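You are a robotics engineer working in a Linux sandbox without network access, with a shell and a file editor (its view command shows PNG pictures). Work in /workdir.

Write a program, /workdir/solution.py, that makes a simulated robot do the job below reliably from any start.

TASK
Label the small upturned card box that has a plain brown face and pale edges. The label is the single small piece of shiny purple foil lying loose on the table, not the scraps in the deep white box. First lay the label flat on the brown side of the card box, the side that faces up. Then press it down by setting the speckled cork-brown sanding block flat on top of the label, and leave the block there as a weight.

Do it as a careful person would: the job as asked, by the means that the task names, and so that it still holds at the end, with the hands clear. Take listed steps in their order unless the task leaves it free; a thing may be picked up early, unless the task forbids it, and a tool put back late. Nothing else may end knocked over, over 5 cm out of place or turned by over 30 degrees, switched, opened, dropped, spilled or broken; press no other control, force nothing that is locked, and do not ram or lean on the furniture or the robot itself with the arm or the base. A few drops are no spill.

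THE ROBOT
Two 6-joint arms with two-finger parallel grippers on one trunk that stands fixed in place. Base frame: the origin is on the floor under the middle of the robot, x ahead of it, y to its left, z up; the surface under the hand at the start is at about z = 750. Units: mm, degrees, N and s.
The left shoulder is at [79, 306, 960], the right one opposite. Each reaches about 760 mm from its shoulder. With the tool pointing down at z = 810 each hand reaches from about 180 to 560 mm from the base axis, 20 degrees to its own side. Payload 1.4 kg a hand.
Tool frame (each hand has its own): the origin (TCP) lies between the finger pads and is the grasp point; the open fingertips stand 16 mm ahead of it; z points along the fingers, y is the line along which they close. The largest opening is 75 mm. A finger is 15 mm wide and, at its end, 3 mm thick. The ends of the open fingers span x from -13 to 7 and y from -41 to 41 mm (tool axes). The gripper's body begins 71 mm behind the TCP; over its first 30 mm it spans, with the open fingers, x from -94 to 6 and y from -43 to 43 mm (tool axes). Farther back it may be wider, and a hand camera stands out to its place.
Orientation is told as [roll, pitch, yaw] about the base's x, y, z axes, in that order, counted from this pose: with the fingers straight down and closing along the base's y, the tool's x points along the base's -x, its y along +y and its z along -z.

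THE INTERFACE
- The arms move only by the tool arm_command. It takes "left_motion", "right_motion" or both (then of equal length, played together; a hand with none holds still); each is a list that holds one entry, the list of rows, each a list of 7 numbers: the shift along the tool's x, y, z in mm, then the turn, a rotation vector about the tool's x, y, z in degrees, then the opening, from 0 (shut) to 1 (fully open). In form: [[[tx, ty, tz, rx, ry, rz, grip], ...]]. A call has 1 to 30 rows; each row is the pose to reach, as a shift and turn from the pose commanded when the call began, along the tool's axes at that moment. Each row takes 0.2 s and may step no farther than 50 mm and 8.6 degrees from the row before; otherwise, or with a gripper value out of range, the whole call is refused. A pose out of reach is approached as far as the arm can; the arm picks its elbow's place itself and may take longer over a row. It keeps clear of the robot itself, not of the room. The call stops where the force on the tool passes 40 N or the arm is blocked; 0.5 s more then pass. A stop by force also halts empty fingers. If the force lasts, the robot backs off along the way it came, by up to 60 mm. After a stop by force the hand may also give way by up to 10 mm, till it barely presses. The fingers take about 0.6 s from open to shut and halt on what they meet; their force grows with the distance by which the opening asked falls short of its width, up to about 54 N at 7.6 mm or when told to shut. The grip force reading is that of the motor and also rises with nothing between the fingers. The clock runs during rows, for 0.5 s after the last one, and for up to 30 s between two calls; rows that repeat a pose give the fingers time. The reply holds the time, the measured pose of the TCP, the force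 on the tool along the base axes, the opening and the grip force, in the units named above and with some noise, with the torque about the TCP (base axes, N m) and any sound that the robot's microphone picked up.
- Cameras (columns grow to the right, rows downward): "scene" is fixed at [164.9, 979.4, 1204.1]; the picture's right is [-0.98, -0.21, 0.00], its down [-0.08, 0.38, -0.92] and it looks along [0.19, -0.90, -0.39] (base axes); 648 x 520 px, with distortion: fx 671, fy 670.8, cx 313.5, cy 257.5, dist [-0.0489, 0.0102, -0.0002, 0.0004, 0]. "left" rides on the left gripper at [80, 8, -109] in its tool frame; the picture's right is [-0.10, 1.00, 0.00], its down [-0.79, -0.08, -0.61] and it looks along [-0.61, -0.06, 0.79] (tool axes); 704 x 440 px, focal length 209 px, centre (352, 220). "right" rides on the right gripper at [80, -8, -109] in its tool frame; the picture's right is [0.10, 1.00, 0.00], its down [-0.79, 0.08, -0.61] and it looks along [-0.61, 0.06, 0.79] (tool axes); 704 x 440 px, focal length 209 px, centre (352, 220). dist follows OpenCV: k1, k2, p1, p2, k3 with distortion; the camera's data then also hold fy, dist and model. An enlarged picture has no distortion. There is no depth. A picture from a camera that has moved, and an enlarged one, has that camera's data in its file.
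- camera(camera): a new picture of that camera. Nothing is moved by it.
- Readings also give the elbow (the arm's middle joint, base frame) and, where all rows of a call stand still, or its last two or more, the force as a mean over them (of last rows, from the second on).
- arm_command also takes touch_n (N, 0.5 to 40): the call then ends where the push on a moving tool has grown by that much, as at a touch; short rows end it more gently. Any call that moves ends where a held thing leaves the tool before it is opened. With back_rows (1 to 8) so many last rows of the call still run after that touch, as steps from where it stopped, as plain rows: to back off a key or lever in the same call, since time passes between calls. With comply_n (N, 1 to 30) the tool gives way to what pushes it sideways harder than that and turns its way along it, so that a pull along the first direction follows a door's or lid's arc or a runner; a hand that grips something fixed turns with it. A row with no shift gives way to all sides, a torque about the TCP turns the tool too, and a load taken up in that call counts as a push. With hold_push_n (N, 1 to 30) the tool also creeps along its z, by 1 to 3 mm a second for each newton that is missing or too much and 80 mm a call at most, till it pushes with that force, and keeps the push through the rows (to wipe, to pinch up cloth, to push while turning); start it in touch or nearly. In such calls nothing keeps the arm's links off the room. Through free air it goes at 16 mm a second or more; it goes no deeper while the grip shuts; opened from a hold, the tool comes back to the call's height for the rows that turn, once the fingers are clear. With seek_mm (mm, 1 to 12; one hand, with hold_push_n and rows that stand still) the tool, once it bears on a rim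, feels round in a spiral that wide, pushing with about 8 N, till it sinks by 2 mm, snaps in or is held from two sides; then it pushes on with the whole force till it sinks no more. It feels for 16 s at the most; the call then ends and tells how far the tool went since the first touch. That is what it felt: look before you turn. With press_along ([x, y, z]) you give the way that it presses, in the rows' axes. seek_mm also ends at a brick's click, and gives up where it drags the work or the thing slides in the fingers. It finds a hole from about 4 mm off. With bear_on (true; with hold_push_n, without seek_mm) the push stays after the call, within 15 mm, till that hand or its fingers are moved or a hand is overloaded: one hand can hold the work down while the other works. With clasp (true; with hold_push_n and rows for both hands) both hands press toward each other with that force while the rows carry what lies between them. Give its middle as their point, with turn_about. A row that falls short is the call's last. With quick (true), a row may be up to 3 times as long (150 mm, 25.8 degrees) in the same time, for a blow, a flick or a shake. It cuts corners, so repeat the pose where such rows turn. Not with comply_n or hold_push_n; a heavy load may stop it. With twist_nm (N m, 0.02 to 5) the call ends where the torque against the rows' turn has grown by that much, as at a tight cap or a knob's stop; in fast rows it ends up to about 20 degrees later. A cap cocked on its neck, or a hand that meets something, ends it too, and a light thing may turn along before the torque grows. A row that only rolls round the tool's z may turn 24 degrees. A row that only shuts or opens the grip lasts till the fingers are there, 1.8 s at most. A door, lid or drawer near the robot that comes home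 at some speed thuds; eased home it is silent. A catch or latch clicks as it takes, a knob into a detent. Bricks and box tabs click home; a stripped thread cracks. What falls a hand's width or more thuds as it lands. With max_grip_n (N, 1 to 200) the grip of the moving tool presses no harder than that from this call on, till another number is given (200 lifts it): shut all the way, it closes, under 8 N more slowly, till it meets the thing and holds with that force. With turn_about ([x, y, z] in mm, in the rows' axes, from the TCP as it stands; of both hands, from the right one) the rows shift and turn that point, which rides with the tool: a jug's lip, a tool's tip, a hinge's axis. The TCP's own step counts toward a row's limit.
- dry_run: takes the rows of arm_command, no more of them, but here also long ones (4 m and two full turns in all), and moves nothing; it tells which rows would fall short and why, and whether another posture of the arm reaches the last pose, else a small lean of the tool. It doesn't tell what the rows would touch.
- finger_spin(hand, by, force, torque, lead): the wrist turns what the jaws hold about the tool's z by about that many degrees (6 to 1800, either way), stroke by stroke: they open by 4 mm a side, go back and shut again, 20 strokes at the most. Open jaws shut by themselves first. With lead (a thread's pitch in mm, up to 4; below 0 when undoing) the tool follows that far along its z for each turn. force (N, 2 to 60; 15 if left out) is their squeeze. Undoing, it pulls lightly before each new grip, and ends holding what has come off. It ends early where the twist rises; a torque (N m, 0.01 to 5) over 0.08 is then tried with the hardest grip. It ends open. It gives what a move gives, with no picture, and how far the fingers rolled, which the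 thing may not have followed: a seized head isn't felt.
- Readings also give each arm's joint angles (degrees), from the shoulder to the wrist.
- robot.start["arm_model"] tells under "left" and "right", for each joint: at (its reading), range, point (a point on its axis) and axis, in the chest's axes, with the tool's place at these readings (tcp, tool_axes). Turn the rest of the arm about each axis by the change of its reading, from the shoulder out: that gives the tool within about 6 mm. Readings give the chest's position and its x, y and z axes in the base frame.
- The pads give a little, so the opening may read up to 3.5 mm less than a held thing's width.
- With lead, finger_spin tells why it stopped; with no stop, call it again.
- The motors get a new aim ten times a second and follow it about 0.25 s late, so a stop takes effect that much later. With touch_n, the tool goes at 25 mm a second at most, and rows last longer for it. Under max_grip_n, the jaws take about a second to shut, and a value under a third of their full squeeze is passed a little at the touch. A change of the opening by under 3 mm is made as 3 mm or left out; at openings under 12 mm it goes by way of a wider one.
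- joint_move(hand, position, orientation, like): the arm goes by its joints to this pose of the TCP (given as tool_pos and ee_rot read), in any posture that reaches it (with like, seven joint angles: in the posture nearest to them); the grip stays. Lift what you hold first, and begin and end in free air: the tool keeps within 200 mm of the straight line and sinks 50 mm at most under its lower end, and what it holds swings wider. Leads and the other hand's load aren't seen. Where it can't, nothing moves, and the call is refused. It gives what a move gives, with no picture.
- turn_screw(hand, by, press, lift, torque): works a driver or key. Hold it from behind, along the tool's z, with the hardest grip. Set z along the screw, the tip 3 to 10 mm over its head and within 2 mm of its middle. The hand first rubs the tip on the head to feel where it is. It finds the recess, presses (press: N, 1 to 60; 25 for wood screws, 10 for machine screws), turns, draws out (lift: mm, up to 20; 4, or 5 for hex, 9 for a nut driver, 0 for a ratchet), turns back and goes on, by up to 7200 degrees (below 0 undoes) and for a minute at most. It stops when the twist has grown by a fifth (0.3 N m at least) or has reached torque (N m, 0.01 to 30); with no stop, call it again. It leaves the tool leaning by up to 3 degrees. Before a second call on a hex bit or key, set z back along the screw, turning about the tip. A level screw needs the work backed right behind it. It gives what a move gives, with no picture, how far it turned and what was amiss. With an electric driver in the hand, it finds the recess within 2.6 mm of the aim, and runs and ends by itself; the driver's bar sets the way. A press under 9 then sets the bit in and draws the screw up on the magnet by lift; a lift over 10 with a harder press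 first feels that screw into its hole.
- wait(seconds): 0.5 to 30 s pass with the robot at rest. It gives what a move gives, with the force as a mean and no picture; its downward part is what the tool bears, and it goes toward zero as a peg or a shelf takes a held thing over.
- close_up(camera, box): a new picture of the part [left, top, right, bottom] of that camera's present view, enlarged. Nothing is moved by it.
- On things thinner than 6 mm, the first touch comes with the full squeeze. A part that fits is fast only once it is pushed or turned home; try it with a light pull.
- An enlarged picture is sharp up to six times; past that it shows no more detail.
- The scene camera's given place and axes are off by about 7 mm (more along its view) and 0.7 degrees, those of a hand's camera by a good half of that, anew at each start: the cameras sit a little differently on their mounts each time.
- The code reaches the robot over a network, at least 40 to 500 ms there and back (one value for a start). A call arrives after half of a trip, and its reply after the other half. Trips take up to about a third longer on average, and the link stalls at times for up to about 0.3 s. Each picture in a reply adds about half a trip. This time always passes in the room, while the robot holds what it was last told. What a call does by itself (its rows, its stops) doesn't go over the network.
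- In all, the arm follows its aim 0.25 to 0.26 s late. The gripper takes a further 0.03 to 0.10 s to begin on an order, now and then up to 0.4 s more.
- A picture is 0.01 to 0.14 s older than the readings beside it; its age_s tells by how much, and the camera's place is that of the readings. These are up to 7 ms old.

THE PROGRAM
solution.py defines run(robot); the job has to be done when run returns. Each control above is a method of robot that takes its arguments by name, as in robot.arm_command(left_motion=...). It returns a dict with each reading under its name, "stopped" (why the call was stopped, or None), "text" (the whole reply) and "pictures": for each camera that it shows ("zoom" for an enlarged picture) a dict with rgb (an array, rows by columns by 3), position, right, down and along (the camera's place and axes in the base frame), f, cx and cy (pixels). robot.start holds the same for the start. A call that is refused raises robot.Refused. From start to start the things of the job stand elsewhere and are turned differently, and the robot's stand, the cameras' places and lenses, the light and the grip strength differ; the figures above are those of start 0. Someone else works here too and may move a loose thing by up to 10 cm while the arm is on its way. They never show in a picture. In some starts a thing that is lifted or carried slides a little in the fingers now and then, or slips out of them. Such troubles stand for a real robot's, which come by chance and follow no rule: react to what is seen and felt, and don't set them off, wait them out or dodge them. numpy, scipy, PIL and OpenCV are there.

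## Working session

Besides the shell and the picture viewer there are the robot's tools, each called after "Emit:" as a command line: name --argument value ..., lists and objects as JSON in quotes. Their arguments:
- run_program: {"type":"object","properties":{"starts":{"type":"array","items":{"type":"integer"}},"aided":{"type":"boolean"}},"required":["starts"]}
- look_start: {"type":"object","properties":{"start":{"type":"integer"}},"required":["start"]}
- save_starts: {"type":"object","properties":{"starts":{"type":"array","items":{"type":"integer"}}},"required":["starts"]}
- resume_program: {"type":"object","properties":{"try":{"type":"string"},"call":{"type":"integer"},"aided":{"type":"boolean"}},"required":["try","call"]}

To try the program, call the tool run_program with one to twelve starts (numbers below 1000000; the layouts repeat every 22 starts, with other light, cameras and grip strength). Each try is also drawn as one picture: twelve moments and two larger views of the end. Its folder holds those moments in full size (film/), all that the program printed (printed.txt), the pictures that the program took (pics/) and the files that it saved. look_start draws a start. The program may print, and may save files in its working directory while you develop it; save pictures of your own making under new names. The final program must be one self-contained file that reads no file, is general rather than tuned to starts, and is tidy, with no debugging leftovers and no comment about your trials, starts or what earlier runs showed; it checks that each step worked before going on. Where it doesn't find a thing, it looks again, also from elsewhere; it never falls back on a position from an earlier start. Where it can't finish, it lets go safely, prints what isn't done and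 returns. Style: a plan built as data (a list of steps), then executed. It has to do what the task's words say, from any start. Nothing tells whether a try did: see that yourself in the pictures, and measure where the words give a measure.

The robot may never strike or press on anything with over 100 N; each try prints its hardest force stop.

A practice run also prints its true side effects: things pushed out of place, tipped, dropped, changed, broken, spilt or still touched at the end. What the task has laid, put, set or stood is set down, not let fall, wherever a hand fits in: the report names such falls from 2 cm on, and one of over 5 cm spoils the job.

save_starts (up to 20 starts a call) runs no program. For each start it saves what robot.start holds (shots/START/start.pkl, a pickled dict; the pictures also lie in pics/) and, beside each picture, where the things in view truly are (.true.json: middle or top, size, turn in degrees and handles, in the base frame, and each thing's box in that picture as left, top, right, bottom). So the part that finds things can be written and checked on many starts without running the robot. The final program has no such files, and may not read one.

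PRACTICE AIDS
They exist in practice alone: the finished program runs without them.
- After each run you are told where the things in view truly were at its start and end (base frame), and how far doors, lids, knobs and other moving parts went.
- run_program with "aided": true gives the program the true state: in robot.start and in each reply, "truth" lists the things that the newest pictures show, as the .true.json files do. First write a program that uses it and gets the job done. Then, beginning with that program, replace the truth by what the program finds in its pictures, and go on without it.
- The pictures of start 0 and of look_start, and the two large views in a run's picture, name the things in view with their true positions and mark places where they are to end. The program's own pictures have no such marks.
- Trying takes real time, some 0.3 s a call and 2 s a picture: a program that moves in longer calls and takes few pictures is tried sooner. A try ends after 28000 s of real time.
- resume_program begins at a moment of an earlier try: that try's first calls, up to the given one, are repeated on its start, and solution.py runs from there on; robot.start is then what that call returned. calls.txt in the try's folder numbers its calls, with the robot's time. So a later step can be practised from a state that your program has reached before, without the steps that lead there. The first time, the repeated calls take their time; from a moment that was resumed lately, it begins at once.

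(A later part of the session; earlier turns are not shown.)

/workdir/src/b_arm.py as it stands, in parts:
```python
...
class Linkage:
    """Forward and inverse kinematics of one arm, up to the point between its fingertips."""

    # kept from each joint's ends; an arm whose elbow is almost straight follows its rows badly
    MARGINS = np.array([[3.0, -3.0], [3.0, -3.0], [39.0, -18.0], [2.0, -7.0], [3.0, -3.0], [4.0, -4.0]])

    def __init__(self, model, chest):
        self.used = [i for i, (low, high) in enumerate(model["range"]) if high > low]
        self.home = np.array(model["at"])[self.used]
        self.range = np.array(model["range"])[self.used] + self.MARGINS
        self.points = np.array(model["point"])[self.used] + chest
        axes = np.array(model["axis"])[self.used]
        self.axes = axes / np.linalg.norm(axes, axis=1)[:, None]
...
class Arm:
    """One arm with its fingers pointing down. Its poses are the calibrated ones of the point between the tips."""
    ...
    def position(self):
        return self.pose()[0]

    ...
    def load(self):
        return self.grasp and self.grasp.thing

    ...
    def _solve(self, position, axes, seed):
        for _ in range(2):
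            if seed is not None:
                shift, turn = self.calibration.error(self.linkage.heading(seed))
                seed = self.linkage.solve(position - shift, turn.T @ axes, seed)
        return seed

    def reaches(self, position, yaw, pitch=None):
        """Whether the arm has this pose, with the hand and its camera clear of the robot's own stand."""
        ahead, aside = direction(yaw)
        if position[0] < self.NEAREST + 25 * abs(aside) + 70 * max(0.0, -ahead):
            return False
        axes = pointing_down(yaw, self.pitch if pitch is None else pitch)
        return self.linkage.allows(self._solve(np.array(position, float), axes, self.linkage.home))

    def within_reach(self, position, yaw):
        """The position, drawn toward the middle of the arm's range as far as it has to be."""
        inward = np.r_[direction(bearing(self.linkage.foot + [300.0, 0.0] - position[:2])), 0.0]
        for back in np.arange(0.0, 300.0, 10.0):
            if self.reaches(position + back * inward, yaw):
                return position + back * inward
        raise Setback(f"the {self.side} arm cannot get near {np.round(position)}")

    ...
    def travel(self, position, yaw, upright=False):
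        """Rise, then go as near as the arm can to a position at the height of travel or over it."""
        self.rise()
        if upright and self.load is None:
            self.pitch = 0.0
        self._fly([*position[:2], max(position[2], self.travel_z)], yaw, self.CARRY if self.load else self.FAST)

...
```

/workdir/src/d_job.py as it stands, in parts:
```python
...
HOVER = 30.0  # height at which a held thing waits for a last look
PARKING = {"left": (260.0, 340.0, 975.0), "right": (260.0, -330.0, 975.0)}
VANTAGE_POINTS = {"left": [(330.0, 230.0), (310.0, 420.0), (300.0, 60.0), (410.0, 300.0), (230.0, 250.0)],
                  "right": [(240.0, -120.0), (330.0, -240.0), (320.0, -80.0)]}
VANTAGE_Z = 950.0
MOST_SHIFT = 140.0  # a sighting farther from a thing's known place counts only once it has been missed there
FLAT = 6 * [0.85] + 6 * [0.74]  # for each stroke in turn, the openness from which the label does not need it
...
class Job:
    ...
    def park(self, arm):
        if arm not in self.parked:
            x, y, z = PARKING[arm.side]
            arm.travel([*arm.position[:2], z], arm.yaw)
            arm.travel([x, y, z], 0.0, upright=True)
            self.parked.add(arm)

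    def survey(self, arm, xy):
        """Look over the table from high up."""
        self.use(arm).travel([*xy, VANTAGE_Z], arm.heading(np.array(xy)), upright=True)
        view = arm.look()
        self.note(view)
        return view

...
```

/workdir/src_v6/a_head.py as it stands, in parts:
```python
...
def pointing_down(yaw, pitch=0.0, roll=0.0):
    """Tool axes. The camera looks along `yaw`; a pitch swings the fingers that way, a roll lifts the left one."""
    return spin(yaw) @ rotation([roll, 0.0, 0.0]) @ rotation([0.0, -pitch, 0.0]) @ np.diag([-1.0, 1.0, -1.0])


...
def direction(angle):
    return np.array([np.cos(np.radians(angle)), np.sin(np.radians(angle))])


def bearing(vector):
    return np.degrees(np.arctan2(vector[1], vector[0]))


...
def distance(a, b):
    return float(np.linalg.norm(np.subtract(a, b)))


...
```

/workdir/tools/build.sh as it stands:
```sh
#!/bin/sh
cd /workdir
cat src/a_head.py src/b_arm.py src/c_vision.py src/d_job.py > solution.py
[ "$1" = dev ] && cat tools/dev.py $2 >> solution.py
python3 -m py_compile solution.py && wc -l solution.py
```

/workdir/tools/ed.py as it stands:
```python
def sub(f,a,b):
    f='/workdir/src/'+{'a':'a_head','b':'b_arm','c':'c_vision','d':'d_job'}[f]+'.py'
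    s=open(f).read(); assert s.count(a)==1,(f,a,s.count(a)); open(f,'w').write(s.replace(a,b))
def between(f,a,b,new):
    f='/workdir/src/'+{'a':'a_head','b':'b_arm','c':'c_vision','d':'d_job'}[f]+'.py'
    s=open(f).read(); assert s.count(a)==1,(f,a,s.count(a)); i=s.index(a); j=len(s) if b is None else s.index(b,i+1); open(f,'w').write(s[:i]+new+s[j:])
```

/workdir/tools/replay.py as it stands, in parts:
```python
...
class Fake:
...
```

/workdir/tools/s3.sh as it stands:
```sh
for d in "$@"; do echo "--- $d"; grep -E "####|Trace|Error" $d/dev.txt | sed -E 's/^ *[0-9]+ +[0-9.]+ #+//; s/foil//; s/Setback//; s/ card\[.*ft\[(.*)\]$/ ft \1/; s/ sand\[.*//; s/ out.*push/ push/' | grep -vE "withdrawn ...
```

```bash
cd /workdir && sh tools/s3.sh runs/052_start77 runs/052_start80 runs/052_start83 runs/052_start84 runs/052_start86 runs/052_start87; ls runs/052_start81/pics | head -30; cat tools/seq.py
```

```text
--- runs/052_start77
 DOWN c3 [-0.4  9.3] h6 push5 F6 p0 rel16
 SHUT w1.4 [376, 65, 754] L50/61 W48/39 y20 z[0, 6, 13, 13] o0.90
 LETGO [320, 282, 823] L51/55 W48/30 y97 z[0, 4, 14, 12] o0.87
 DOWN c3 [-4.  14.8] h13 push7 F7 p0 rel43
 lay  [312, 288, 822] L57/59 W49/42 y94 z[0, 4, 8, 7] o0.93 
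 DOWN c3 [-16.6 -23.6] h12 push4 F6 p0 rel9
!!!!! bring the block within reach ('the sanding block has gone from under the hand') [325, 271, 822
 END t235 [324, 272, 819] L60/69 W49/48 y95 z[0, 0, 0, 0] o1.00 ft 819.0, 849.0
--- runs/052_start80
 DOWN c1 [ 4.5  5.1] h0 push5 F8 p0 rel14
 SHUT w1.2 [370, 149, 758] L62/54 W40/48 y25 z[5, 0, 18, 25] o0.97
 LETGO [327, 261, 826] L64/56 W39/46 y4 z[4, 0, 14, 23] o1.00
 DOWN c1 [  7.1  15.6] h1 push7 F6 p0 rel-33
 lay  [331, 267, 823] L64/57 W41/49 y6 z[0, 0, 12, 14] o1.00 
!!!!! take the hands clear ('the left arm cannot get near [ 356.  277.  975.]') [334, 269, 819] L69/
 END t105 [334, 269, 819] L69/59 W41/50 y6 z[0, 0, 0, 0] o1.00 ft 819.0, 849.0
--- runs/052_start83
 DOWN c3 [  0.1  20.7] h6 push5 F6 p0 rel30
 SHUT w1.1 [281, 58, 754] L56/68 W48/44 y36 z[0, 10, 5, 11] o1.00
 LETGO [335, 302, 823] L59/68 W47/44 y38 z[0, 9, 4, 10] o1.00
 DOWN c3 [-4.8 17.6] h10 push7 F8 p0 rel-17
 lay  [332, 296, 821] L66/68 W48/49 y43 z[0, 3, 0, 0] o1.00 
 END t117 [332, 297, 819] L66/69 W50/49 y44 z[0, 0, 0, 0] o1.00 ft 819.0, 849.0
--- runs/052_start84
 DOWN c3 [ 3.1  7.6] h5 push5 F6 p0 rel-4
 SHUT w1.3 [331, 209, 753] L58/68 W48/42 y34 z[0, 1, 0, 9] o1.00
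 LETGO [385, 448, 822] L61/68 W48/43 y62 z[0, 1, 0, 8] o1.00
 DOWN c3 [-2.6 18.3] h13 push7 F6 p0 rel-16
 lay  [384, 441, 821] L68/68 W48/48 y65 z[2, 4, 3, 0] o1.00 
 END t140 [384, 442, 819] L69/70 W50/49 y65 z[0, 0, 0, 0] o1.00 ft 819.0, 849.0
--- runs/052_start86
 DOWN c3 [-0.7  4.8] h5 push5 F10 p0 rel-24
 SHUT w1.1 [329, 309, 753] L50/60 W49/41 y31 z[0, 4, 7, 11] o0.92
 LETGO [317, 503, 822] L52/59 W49/40 y41 z[0, 4, 9, 13] o0.92
 DOWN c3 [ 0.8  0.4] h12 push7 F7 p0 rel-51
 lay  [316, 499, 821] L62/67 W49/45 y46 z[0, 1, 7, 1] o1.00 
 END t124 [315, 499, 819] L62/69 W50/47 y45 z[0, 0, 0, 0] o1.00 ft 819.0, 849.0
--- runs/052_start87
 DOWN c3 [-1.7 13.7] h6 push5 F5 p0 rel4
 SHUT w0.9 [381, 160, 753] L58/68 W48/41 y32 z[2, 0, 1, 8] o1.00
 LETGO [434, 416, 822] L58/68 W47/42 y-4 z[1, 1, 0, 8] o1.00
 DOWN c3 [  3.7  11. ] h14 push7 F10 p0 rel-72
 lay  [433, 415, 821] L69/67 W48/48 y3 z[4, 4, 5, 0] o1.00 
!!!!! pick up the block ('the sanding block has gone from under the hand') [433, 415, 821] L69/67 W4
 END t155 [433, 415, 819] L69/70 W50/49 y2 z[0, 0, 0, 0] o1.00 ft 819.0, 849.0
000_left.json
000_left.png
000_right.json
000_right.png
000_scene.json
000_scene.png
005_left.json
005_left.png
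008_left.json
008_left.png
011_left.json
011_left.png
014_left.json
014_left.png
024_left.json
024_left.png
026_left.json
026_left.png
029_left.json
029_left.png
046_left.json
046_left.png
048_left.json
048_left.png
052_left.json
052_left.png
054_left.json
054_left.png
062_left.json
062_left.png
# seq.py runs/X... : all hand pictures with the label on the box and the fingers open, one row (or more) a run
import sys,glob,json,cv2,numpy as np,os
def cls(im):
    f=cv2.GaussianBlur(im.astype(np.float32),(0,0),0.8)+2; b,g,r=np.log(f).transpose(2,0,1)
    return (r-g>0.3)&(b-g>0.3)&(f.max(2)>25), (r-b>0.4)&(r-g>0.15)
rows=[];N=9
for d in sys.argv[1:]:
    tiles=[];last=-9
    for f in sorted(glob.glob(d+'/pics/*_left.png')):
        im=cv2.imread(f); p,br=cls(im); p[330:]=0
        n,l,st,c=cv2.connectedComponentsWithStats(cv2.dilate(p.astype(np.uint8),np.ones((5,5),np.uint8)))
        if n<2: continue
        k=1+st[1:,4].argmax(); x,y,w,h,a=st[k]
        ring=(cv2.dilate((l==k).astype(np.uint8),np.ones((17,17),np.uint8))>0)&(l!=k)
        num=int(os.path.basename(f)[:3])
        if 1200<a<6500 and abs(c[k][0]-352)<90 and br[ring].mean()>0.9 and num>last+9:
            last=num
            t=cv2.getRectSubPix(im,(104,86),(float(c[k][0]),float(c[k][1]))); t=cv2.resize(t,(156,129),interpolation=cv2.INTER_CUBIC)
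            cv2.putText(t,d.split('start')[-1]+':%d'%num,(2,12),0,0.42,(0,255,255),1,cv2.LINE_AA); tiles.append(t)
    if not tiles: continue
    while len(tiles)%N: tiles.append(tiles[0]*0)
    rows+=[np.hstack(tiles[i:i+N]) for i in range(0,len(tiles),N)]
cv2.imwrite('/workdir/view/a.png',np.vstack(rows))
```

```bash
cd /workdir && python3 - <<'E'
import cv2,numpy as np,glob
fs=sorted(glob.glob('runs/052_start81/pics/*_left.png'))[2:20]
T=[]
for f in fs:
    im=cv2.imread(f)[120:400,200:500].copy(); cv2.putText(im,f[-12:-9],(2,14),0,0.5,(0,255,255),1); T.append(im)
while len(T)%6: T.append(T[0]*0)
cv2.imwrite('view/a.png',np.vstack([np.hstack(T[i:i+6]) for i in range(0,len(T),6)]))
E
```

```text
(no output)
```

View /workdir/view/a.png

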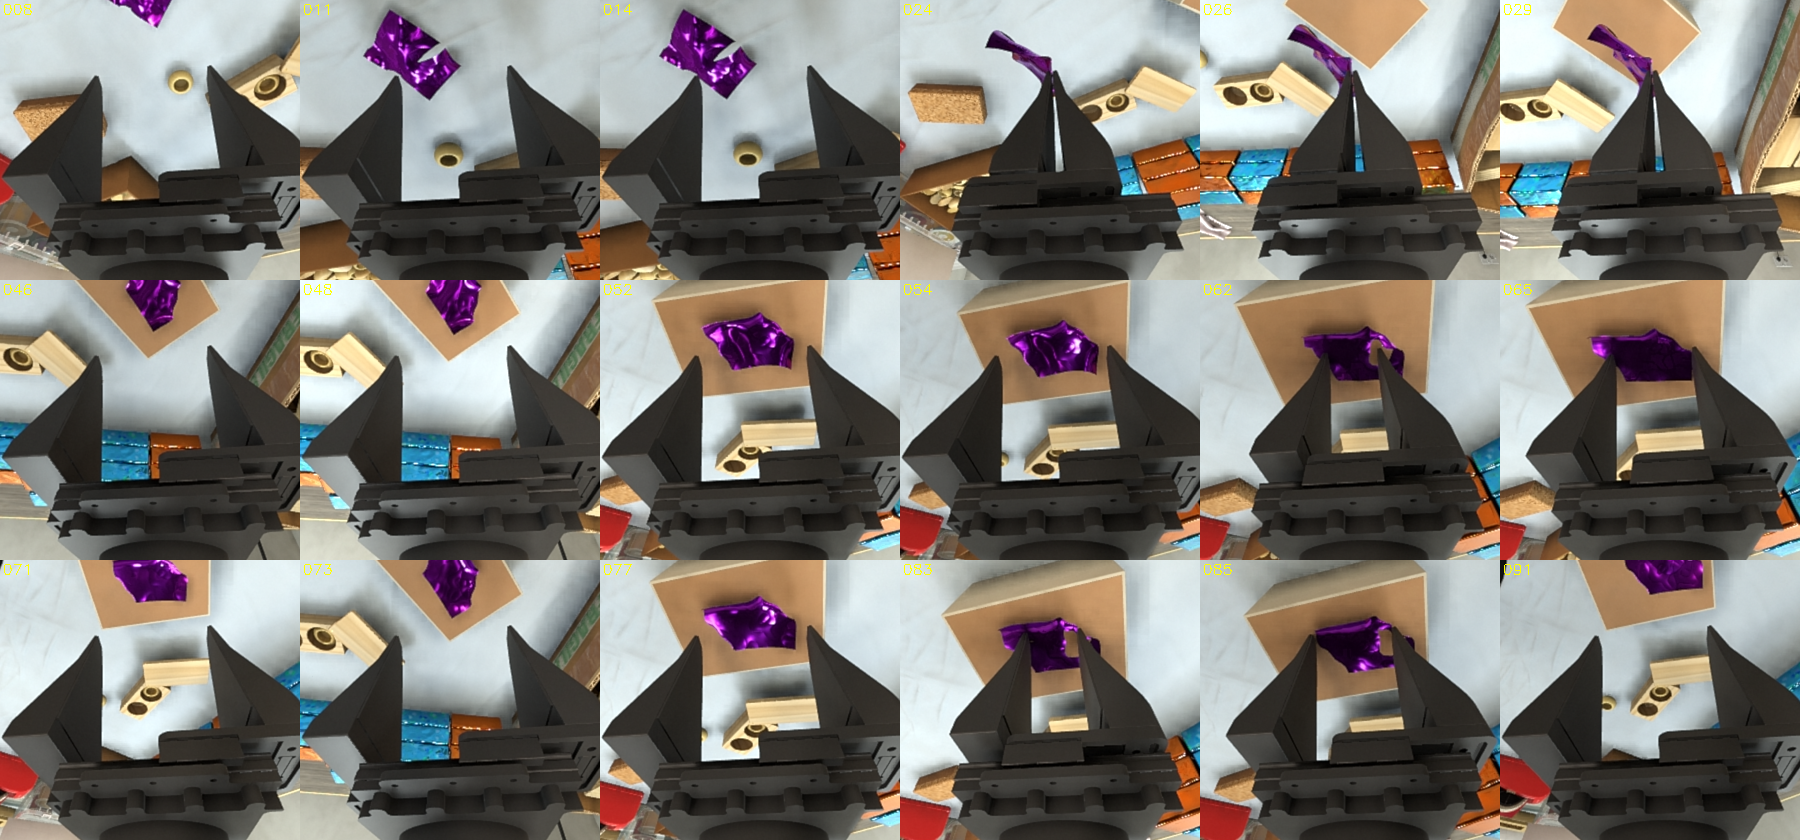

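```bash
cd /workdir && cat /tmp/rs.py; cat > /tmp/wr2.py <<'E'
import pickle,glob,numpy as np
rows=[]
for f in sorted(glob.glob('/workdir/runs/05[012]*/dev.pkl')):
    try: d=pickle.load(open(f,'rb'))
    except Exception as e: continue
    for o in d['log'][1:]:
        for s in ('left','right'):
            j=o.get(s+'_joint angles')
            if j is not None and o['call'][0]=='arm_command' and s+'_motion' in o['call'][1] and j[4]>80.5:
                rows.append((f.split('/')[3],s[0],np.round(j).astype(int).tolist(),np.round(o[s+'_tool_pos']).astype(int).tolist()))
rows.sort(key=lambda r:-r[2][4])
for r in rows[:40]: print(*r)
E
python3 /tmp/wr2.py
```

```text
exec(open('/workdir/tools/replay.py').read())
D=pickle.load(open(sys.argv[1]+'/dev.pkl','rb')); a=Arm(Fake(D['start']),'left'); K=a.linkage
print(np.array(D['start']['arm_model']['left']['range'])[K.used].T)
p,R=K.pose(a.joints); p=p-16*R[:,2]; q=a.joints.copy(); prev=None
for i,o in enumerate(D['log'][:int(sys.argv[2])]):
    for t in o.get('truth') or []:
        if t['name']==  'upturned card box' and t['centre']!=prev: prev=t['centre']; print(i,'box',prev,t['yaw'])
    if 'call' in o and 'left_motion' in o['call'][1]:
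        r=np.array(o['call'][1]['left_motion'][0][-1]); p=p+R@r[:3]; R=R@rotation(r[3:6]); q=K.solve(p+16*R[:,2],R,q); a._take(o)
        if i<12: print(i,'cmd',q,'is-cmd',a.joints-q,len(o['call'][1]['left_motion'][0]),o['text'][o['text'].find('chest axes'):][70:200].replace('\n',' '))
051_start69 r [12, 31, 0, 65, 87, 89, 85] [431, -170, 984]
051_start75 r [45, 29, 0, 67, 87, 89, 44] [288, -27, 987]
050_start67 r [37, 28, 0, 68, 86, 90, -14] [343, -102, 988]
050_start73 r [54, 35, 0, 56, 86, 89, 53] [269, 45, 989]
050_start76 r [41, 25, 0, 72, 86, 89, 40] [293, -56, 990]
050_start76 l [-4, 28, 0, 67, 86, 91, -15] [407, 339, 990]
050_start78 r [51, 30, 0, 66, 86, 91, 2] [280, -28, 985]
051_start67 r [33, 28, 0, 70, 86, 90, -14] [349, -123, 985]
051_start68 r [48, 29, 0, 68, 86, 88, 47] [273, -10, 984]
051_start68 l [4, 31, 0, 62, 86, 90, -64] [450, 310, 988]
051_start69 r [48, 28, 0, 68, 86, 89, 47] [274, -14, 986]
051_start69 l [-6, 33, 0, 60, 86, 91, 0] [426, 346, 988]
051_start69 l [1, 34, 0, 59, 86, 93, -52] [455, 339, 988]
051_start72 l [12, 29, 0, 66, 86, 92, -4] [401, 235, 991]
051_start72 r [31, 29, 0, 65, 86, 89, -14] [369, -125, 993]
051_start72 l [12, 30, 0, 64, 86, 90, 18] [409, 214, 988]
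050_start66 r [55, 35, 0, 56, 85, 93, 55] [267, 50, 988]
050_start66 l [-16, 46, 0, 52, 85, 92, -31] [447, 442, 935]
050_start66 l [-6, 54, 0, 43, 85, 92, 14] [491, 344, 907]
050_start66 l [-14, 26, 0, 71, 85, 92, 28] [396, 366, 986]
050_start67 l [46, 48, 0, 46, 85, 90, 29] [343, -24, 938]
051_start68 l [-3, 29, 0, 65, 85, 90, 2] [416, 320, 991]
051_start68 r [18, 26, 0, 71, 85, 90, -29] [388, -214, 986]
051_start68 r [28, 26, 0, 71, 85, 89, -19] [364, -153, 986]
051_start68 l [-6, 31, 0, 63, 85, 89, 16] [425, 324, 990]
050_start66 l [-22, 45, 0, 53, 84, 92, 20] [442, 446, 931]
050_start71 r [44, 22, 0, 76, 84, 89, 44] [271, -46, 990]
050_start71 l [43, 58, 0, 43, 84, 87, -8] [377, 2, 880]
050_start78 r [45, 22, 0, 76, 84, 90, 45] [270, -43, 989]
051_start69 l [25, 47, 0, 49, 84, 92, 0] [445, 129, 936]
051_start74 r [49, 32, 0, 64, 84, 84, 49] [274, 22, 982]
051_start67 l [45, 45, 0, 51, 83, 90, 28] [343, -14, 938]
051_start67 l [26, 24, 0, 72, 83, 90, 2] [363, 150, 990]
051_start68 r [36, 57, 0, 43, 83, 90, -33] [431, -54, 881]
050_start67 l [26, 23, 0, 74, 82, 90, 1] [359, 152, 992]
050_start79 l [52, 58, 0, 42, 82, 91, -6] [342, -40, 880]
051_start68 r [29, 58, 0, 42, 82, 88, -5] [449, -84, 875]
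051_start68 r [32, 57, 0, 43, 82, 90, -14] [438, -71, 877]
051_start68 r [33, 58, 0, 43, 82, 90, -14] [437, -71, 877]
051_start68 r [46, 58, 0, 43, 82, 89, -1] [367, 17, 875]
```

```bash
cd /workdir && python3 /tmp/rs.py runs/051_start74 12; sed -n 1,22p runs/051_start74/dev.txt | cut -c1-170
```

```text
[[-148.  -88.    2.  -88.    2. -118.]
 [ 173.  118.  175.   88.  178.  118.]]
0 box [437.0, 332.0, 784.0] -3.0
3 cmd [-5.8 51.1 50.9 84.8 90.   2. ] is-cmd [-0.3 -1.1  1.1 -2.4  0.4 -0.2] 9 
5 cmd [-2.8 53.6 46.2 87.5 91.3  0.3] is-cmd [-0.3 -0.9  0.8 -5.9 -0.3  0.3] 3 
7 cmd [ 16.   56.4  46.8  86.4  88.9   0.1] is-cmd [-0.2 -1.   1.1 -5.1  0.2  0.2] 7 
9 cmd [11.4 45.9 63.6 78.  90.9 -3.6] is-cmd [-0.   0.8 -0.5  0.4 -0.3  0. ] 3 
10 box [437.0, 333.0, 784.0] -2.0
10 cmd [12.  51.9 74.  58.6 90.5 -2.8] is-cmd [-0.2 -0.6 -0.4  0.5  0.  -0.1] 7 
  0   0.0 r LOOK  card[ 44.1  28.7 -84.2] labe[ 43.1  26.2   0.3] len83 o0.97 | b [-7.3  0.5  9.6] sd [ 0.5  0.4  4.6] tw0.0 m [-0.3  0.9 -1.7] 1 
  0   0.0 l LOOK  card[ 46.7  25.1 -87.7] labe[55.1  2.5 -5.8] len81 o1.07 | b [-0.8 -6.3  1.9] sd [ 0.7  0.9  5. ] tw0.0 m [ 0.  0.  0.] 0 
  0   0.0 ===== find the card box
  1   2.3 r move [ 271.2   24.4  975. ] y0 p0 v36 err [ 1.  -0.6  0.4] dy0.1 F [-3.8 -3.4 -2.1] w74.9 
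  2   6.1 r move [ 260. -330.  975.] y0 p0 v36 err [-1.5 -0.6 -1.9] dy0.1 F [-2.1  1.8 -2. ] w74.9 
  3   8.6 l move [ 462.2  341.5  889. ] y8 p0 v36 err [ 6.7  2.3 -1.6] dy0.2 F [-7.3  0.7 -2. ] w74.9 
  3   8.6 #### RESYNC [ 468.9  343.8  887.4] [ 508.5  360.4  889. ] ang2.0
  4   8.6 l LOOK  card[12.8 -6.7  4.8] sand[ 39.4 -21.9   4.6] labe[ 31.7 -10.5   0.7] len72 o1.06 | b [-2.1 -4.8  2. ] sd [ 0.4  0.5  1.3] tw0.0 m [-6.3  1.4  3.9] 1 
  5  10.6 l move [ 474.8  326.9  889. ] y4 p0 v36 err [16.7 -1.  -4. ] dy-0.2 F [-14.4   0.5  -4.6] w74.9 
  5  10.6 #### RESYNC [ 491.4  325.9  885. ] [ 474.8  326.9  889. ] ang3.6
  6  10.6 l LOOK  card[10.3 -7.9  4.2] sand[ 33.  -20.9   4. ] labe[ 27.  -11.1   1.2] len72 o1.06 | b [-1.3 -3.8  5.5] sd [ 0.4  0.6  1.2] tw0.0 m [-6.2  1.3  3.8] 2 
  6  10.6 ===== pick up the label
  7  13.1 l move [ 476.1  187.4  864. ] y-15 p0 v36 err [-7.6 -5.9  1.7] dy-0.3 F [-11.6   3.7  -3.5] w74.9 
  7  13.1 #### RESYNC [ 468.5  181.5  865.7] [ 476.1  187.4  864. ] ang1.8
  8  13.1 l LOOK  sand[  2.2 -19.3  -2.8] labe[  8.9 -14.5  -4.2] len71 o1.00 | b [-1.  -3.7  4.6] sd [ 0.5  0.6  1.4] tw-7.3 m [-6.3  1.3  3.8] 3 
  9  15.1 l move [ 453.8  223.4  864. ] y-22 p0 v36 err [-17.2   5.8   8.3] dy0.0 F [ 6.  -1.5  1.6] w74.9 
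  9  15.1 #### RESYNC [ 436.6  229.2  872.3] [ 453.8  223.4  864. ] ang4.5
 10  17.2 l move [ 453.8  223.4  787. ] y-22 p0 v22 err [-1.5 -1.1 -0.7] dy0.3 F [-1.6  0.4  2.1] w74.9 
 11  17.2 l LOOK  sand[ -6.8 -17.   -2.7] labe[-1.4 -5.5 -5. ] len70 o1.02 | b [-0.6 -3.2  2.6] sd [ 0.5  0.7  1.6] tw-7.3 m [-6.3  1.3  3.8] 3 
 12  19.4 l move [ 444.   232.2  787. ] y-23 p0 v22 err [-1.1 -0.5 -2.5] dy-0.1 F [ 6.7 -1.7 -1. ] w74.9 
 13  19.4 l LOOK  sand[ -5.5 -18.7  -2.2] labe[-1.  -3.4 -3.8] len70 o1.02 | b [-0.3 -2.7  1.8] sd [ 0.5  0.7  1.9] tw-7.3 m [-6.3  1.3  3.8] 3 
 14  21.6 l grip 26.0 w 26.2 F -0.8 [ 441.8  232.3  783.3] foil[425, 205, 754] L66/68 W48/48 y27 z[7, 0, 2, 6] o1.00 sand[432.0, 104.0, 765.0] y85.0 ft[750.0, 780.0]
```

```bash
cd /workdir && PYTHONPATH=tools python3 - <<'E'
from ed import *
sub('d','PARKING = {"left": (260.0, 340.0, 975.0), "right": (260.0, -330.0, 975.0)}','PARKING = {"left": (260.0, 340.0), "right": (260.0, -330.0)}')
sub('d','VANTAGE_Z = 950.0\n','HIGH_Z = 940.0  # height of the parking places and the vantage points\n')
sub('d','''            x, y, z = PARKING[arm.side]
            arm.travel([*arm.position[:2], z], arm.yaw)
            arm.travel([x, y, z], 0.0, upright=True)
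''','''            arm.travel([*arm.position[:2], HIGH_Z], arm.yaw)
            arm.travel([*PARKING[arm.side], HIGH_Z], 0.0, upright=True)
''')
sub('d','[*xy, VANTAGE_Z]','[*xy, HIGH_Z]')
sub('b','self.linkage.foot + [300.0, 0.0] - position[:2]','self.linkage.foot + [250.0, 0.0] - position[:2]')
sub('b','''    # kept from each joint's ends; an arm whose elbow is almost straight follows its rows badly
''','''    # kept from each joint's ends: an almost straight elbow follows its rows badly, and the wrist may be misread
''')
E
sh tools/build.sh dev; cat > /tmp/wr3.py <<'E'
exec(open('/workdir/tools/replay.py').read())
import glob
out=[]
for f in glob.glob('/workdir/shots/*/start.pkl')+glob.glob('/workdir/runs/0[45]*/dev.pkl'):
    try: st=pickle.load(open(f,'rb'))
    except Exception: continue
    st=st.get('start',st)
    for side in ('left','right'):
        a=Arm(Fake(st),side)
        a.calibration.bias=np.array([0,0,-8.0])
        r=[]
        for xy in (a.linkage.foot+[250,0],PARKING[side]):
            j=a._solve(np.array([*xy,HIGH_Z]),pointing_down(0,0),a.linkage.home); r.append(j[3])
        out.append(r)
out=np.array(out); print(len(out),out.min(0),out.max(0))
E
python3 /tmp/wr3.py
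```

```text
1448 solution.py
186 [ 71.9  72. ] [ 72.   72.1]
```

```bash
cd /workdir && PYTHONPATH=tools python3 - <<'E'
from ed import *
sub('b','''        inward = np.r_[direction(bearing(self.linkage.foot + [250.0, 0.0] - position[:2])), 0.0]
        for back in np.arange(0.0, 300.0, 10.0):
            if self.reaches(position + back * inward, yaw):
                return position + back * inward
''','''        middle = np.r_[self.linkage.foot + [250.0, 0.0], min(position[2], self.travel_z)]
        for point in np.linspace(position, middle, 2 + int(distance(position, middle) / 10)):
            if self.reaches(point, yaw):
                return point
''')
E
sh tools/build.sh dev; for d in runs/0[345]*; do [ -f $d/dev.txt ] && grep "l LOOK" $d/dev.txt | sed -n 4p | sed -E 's/.*\| b (\[[^]]*\]).*/\1/' ; done | tr -d '[]' | awk '{print $2}' | sort -n | awk '{a[NR]=$1} END{print NR, a[1],a[2],a[3],a[int(NR/2)],a[NR-2],a[NR-1],a[NR]}'
```

```text
1448 solution.py
121 -5.5 -5. -4.9 -0.1 4.5 4.5 4.5
```

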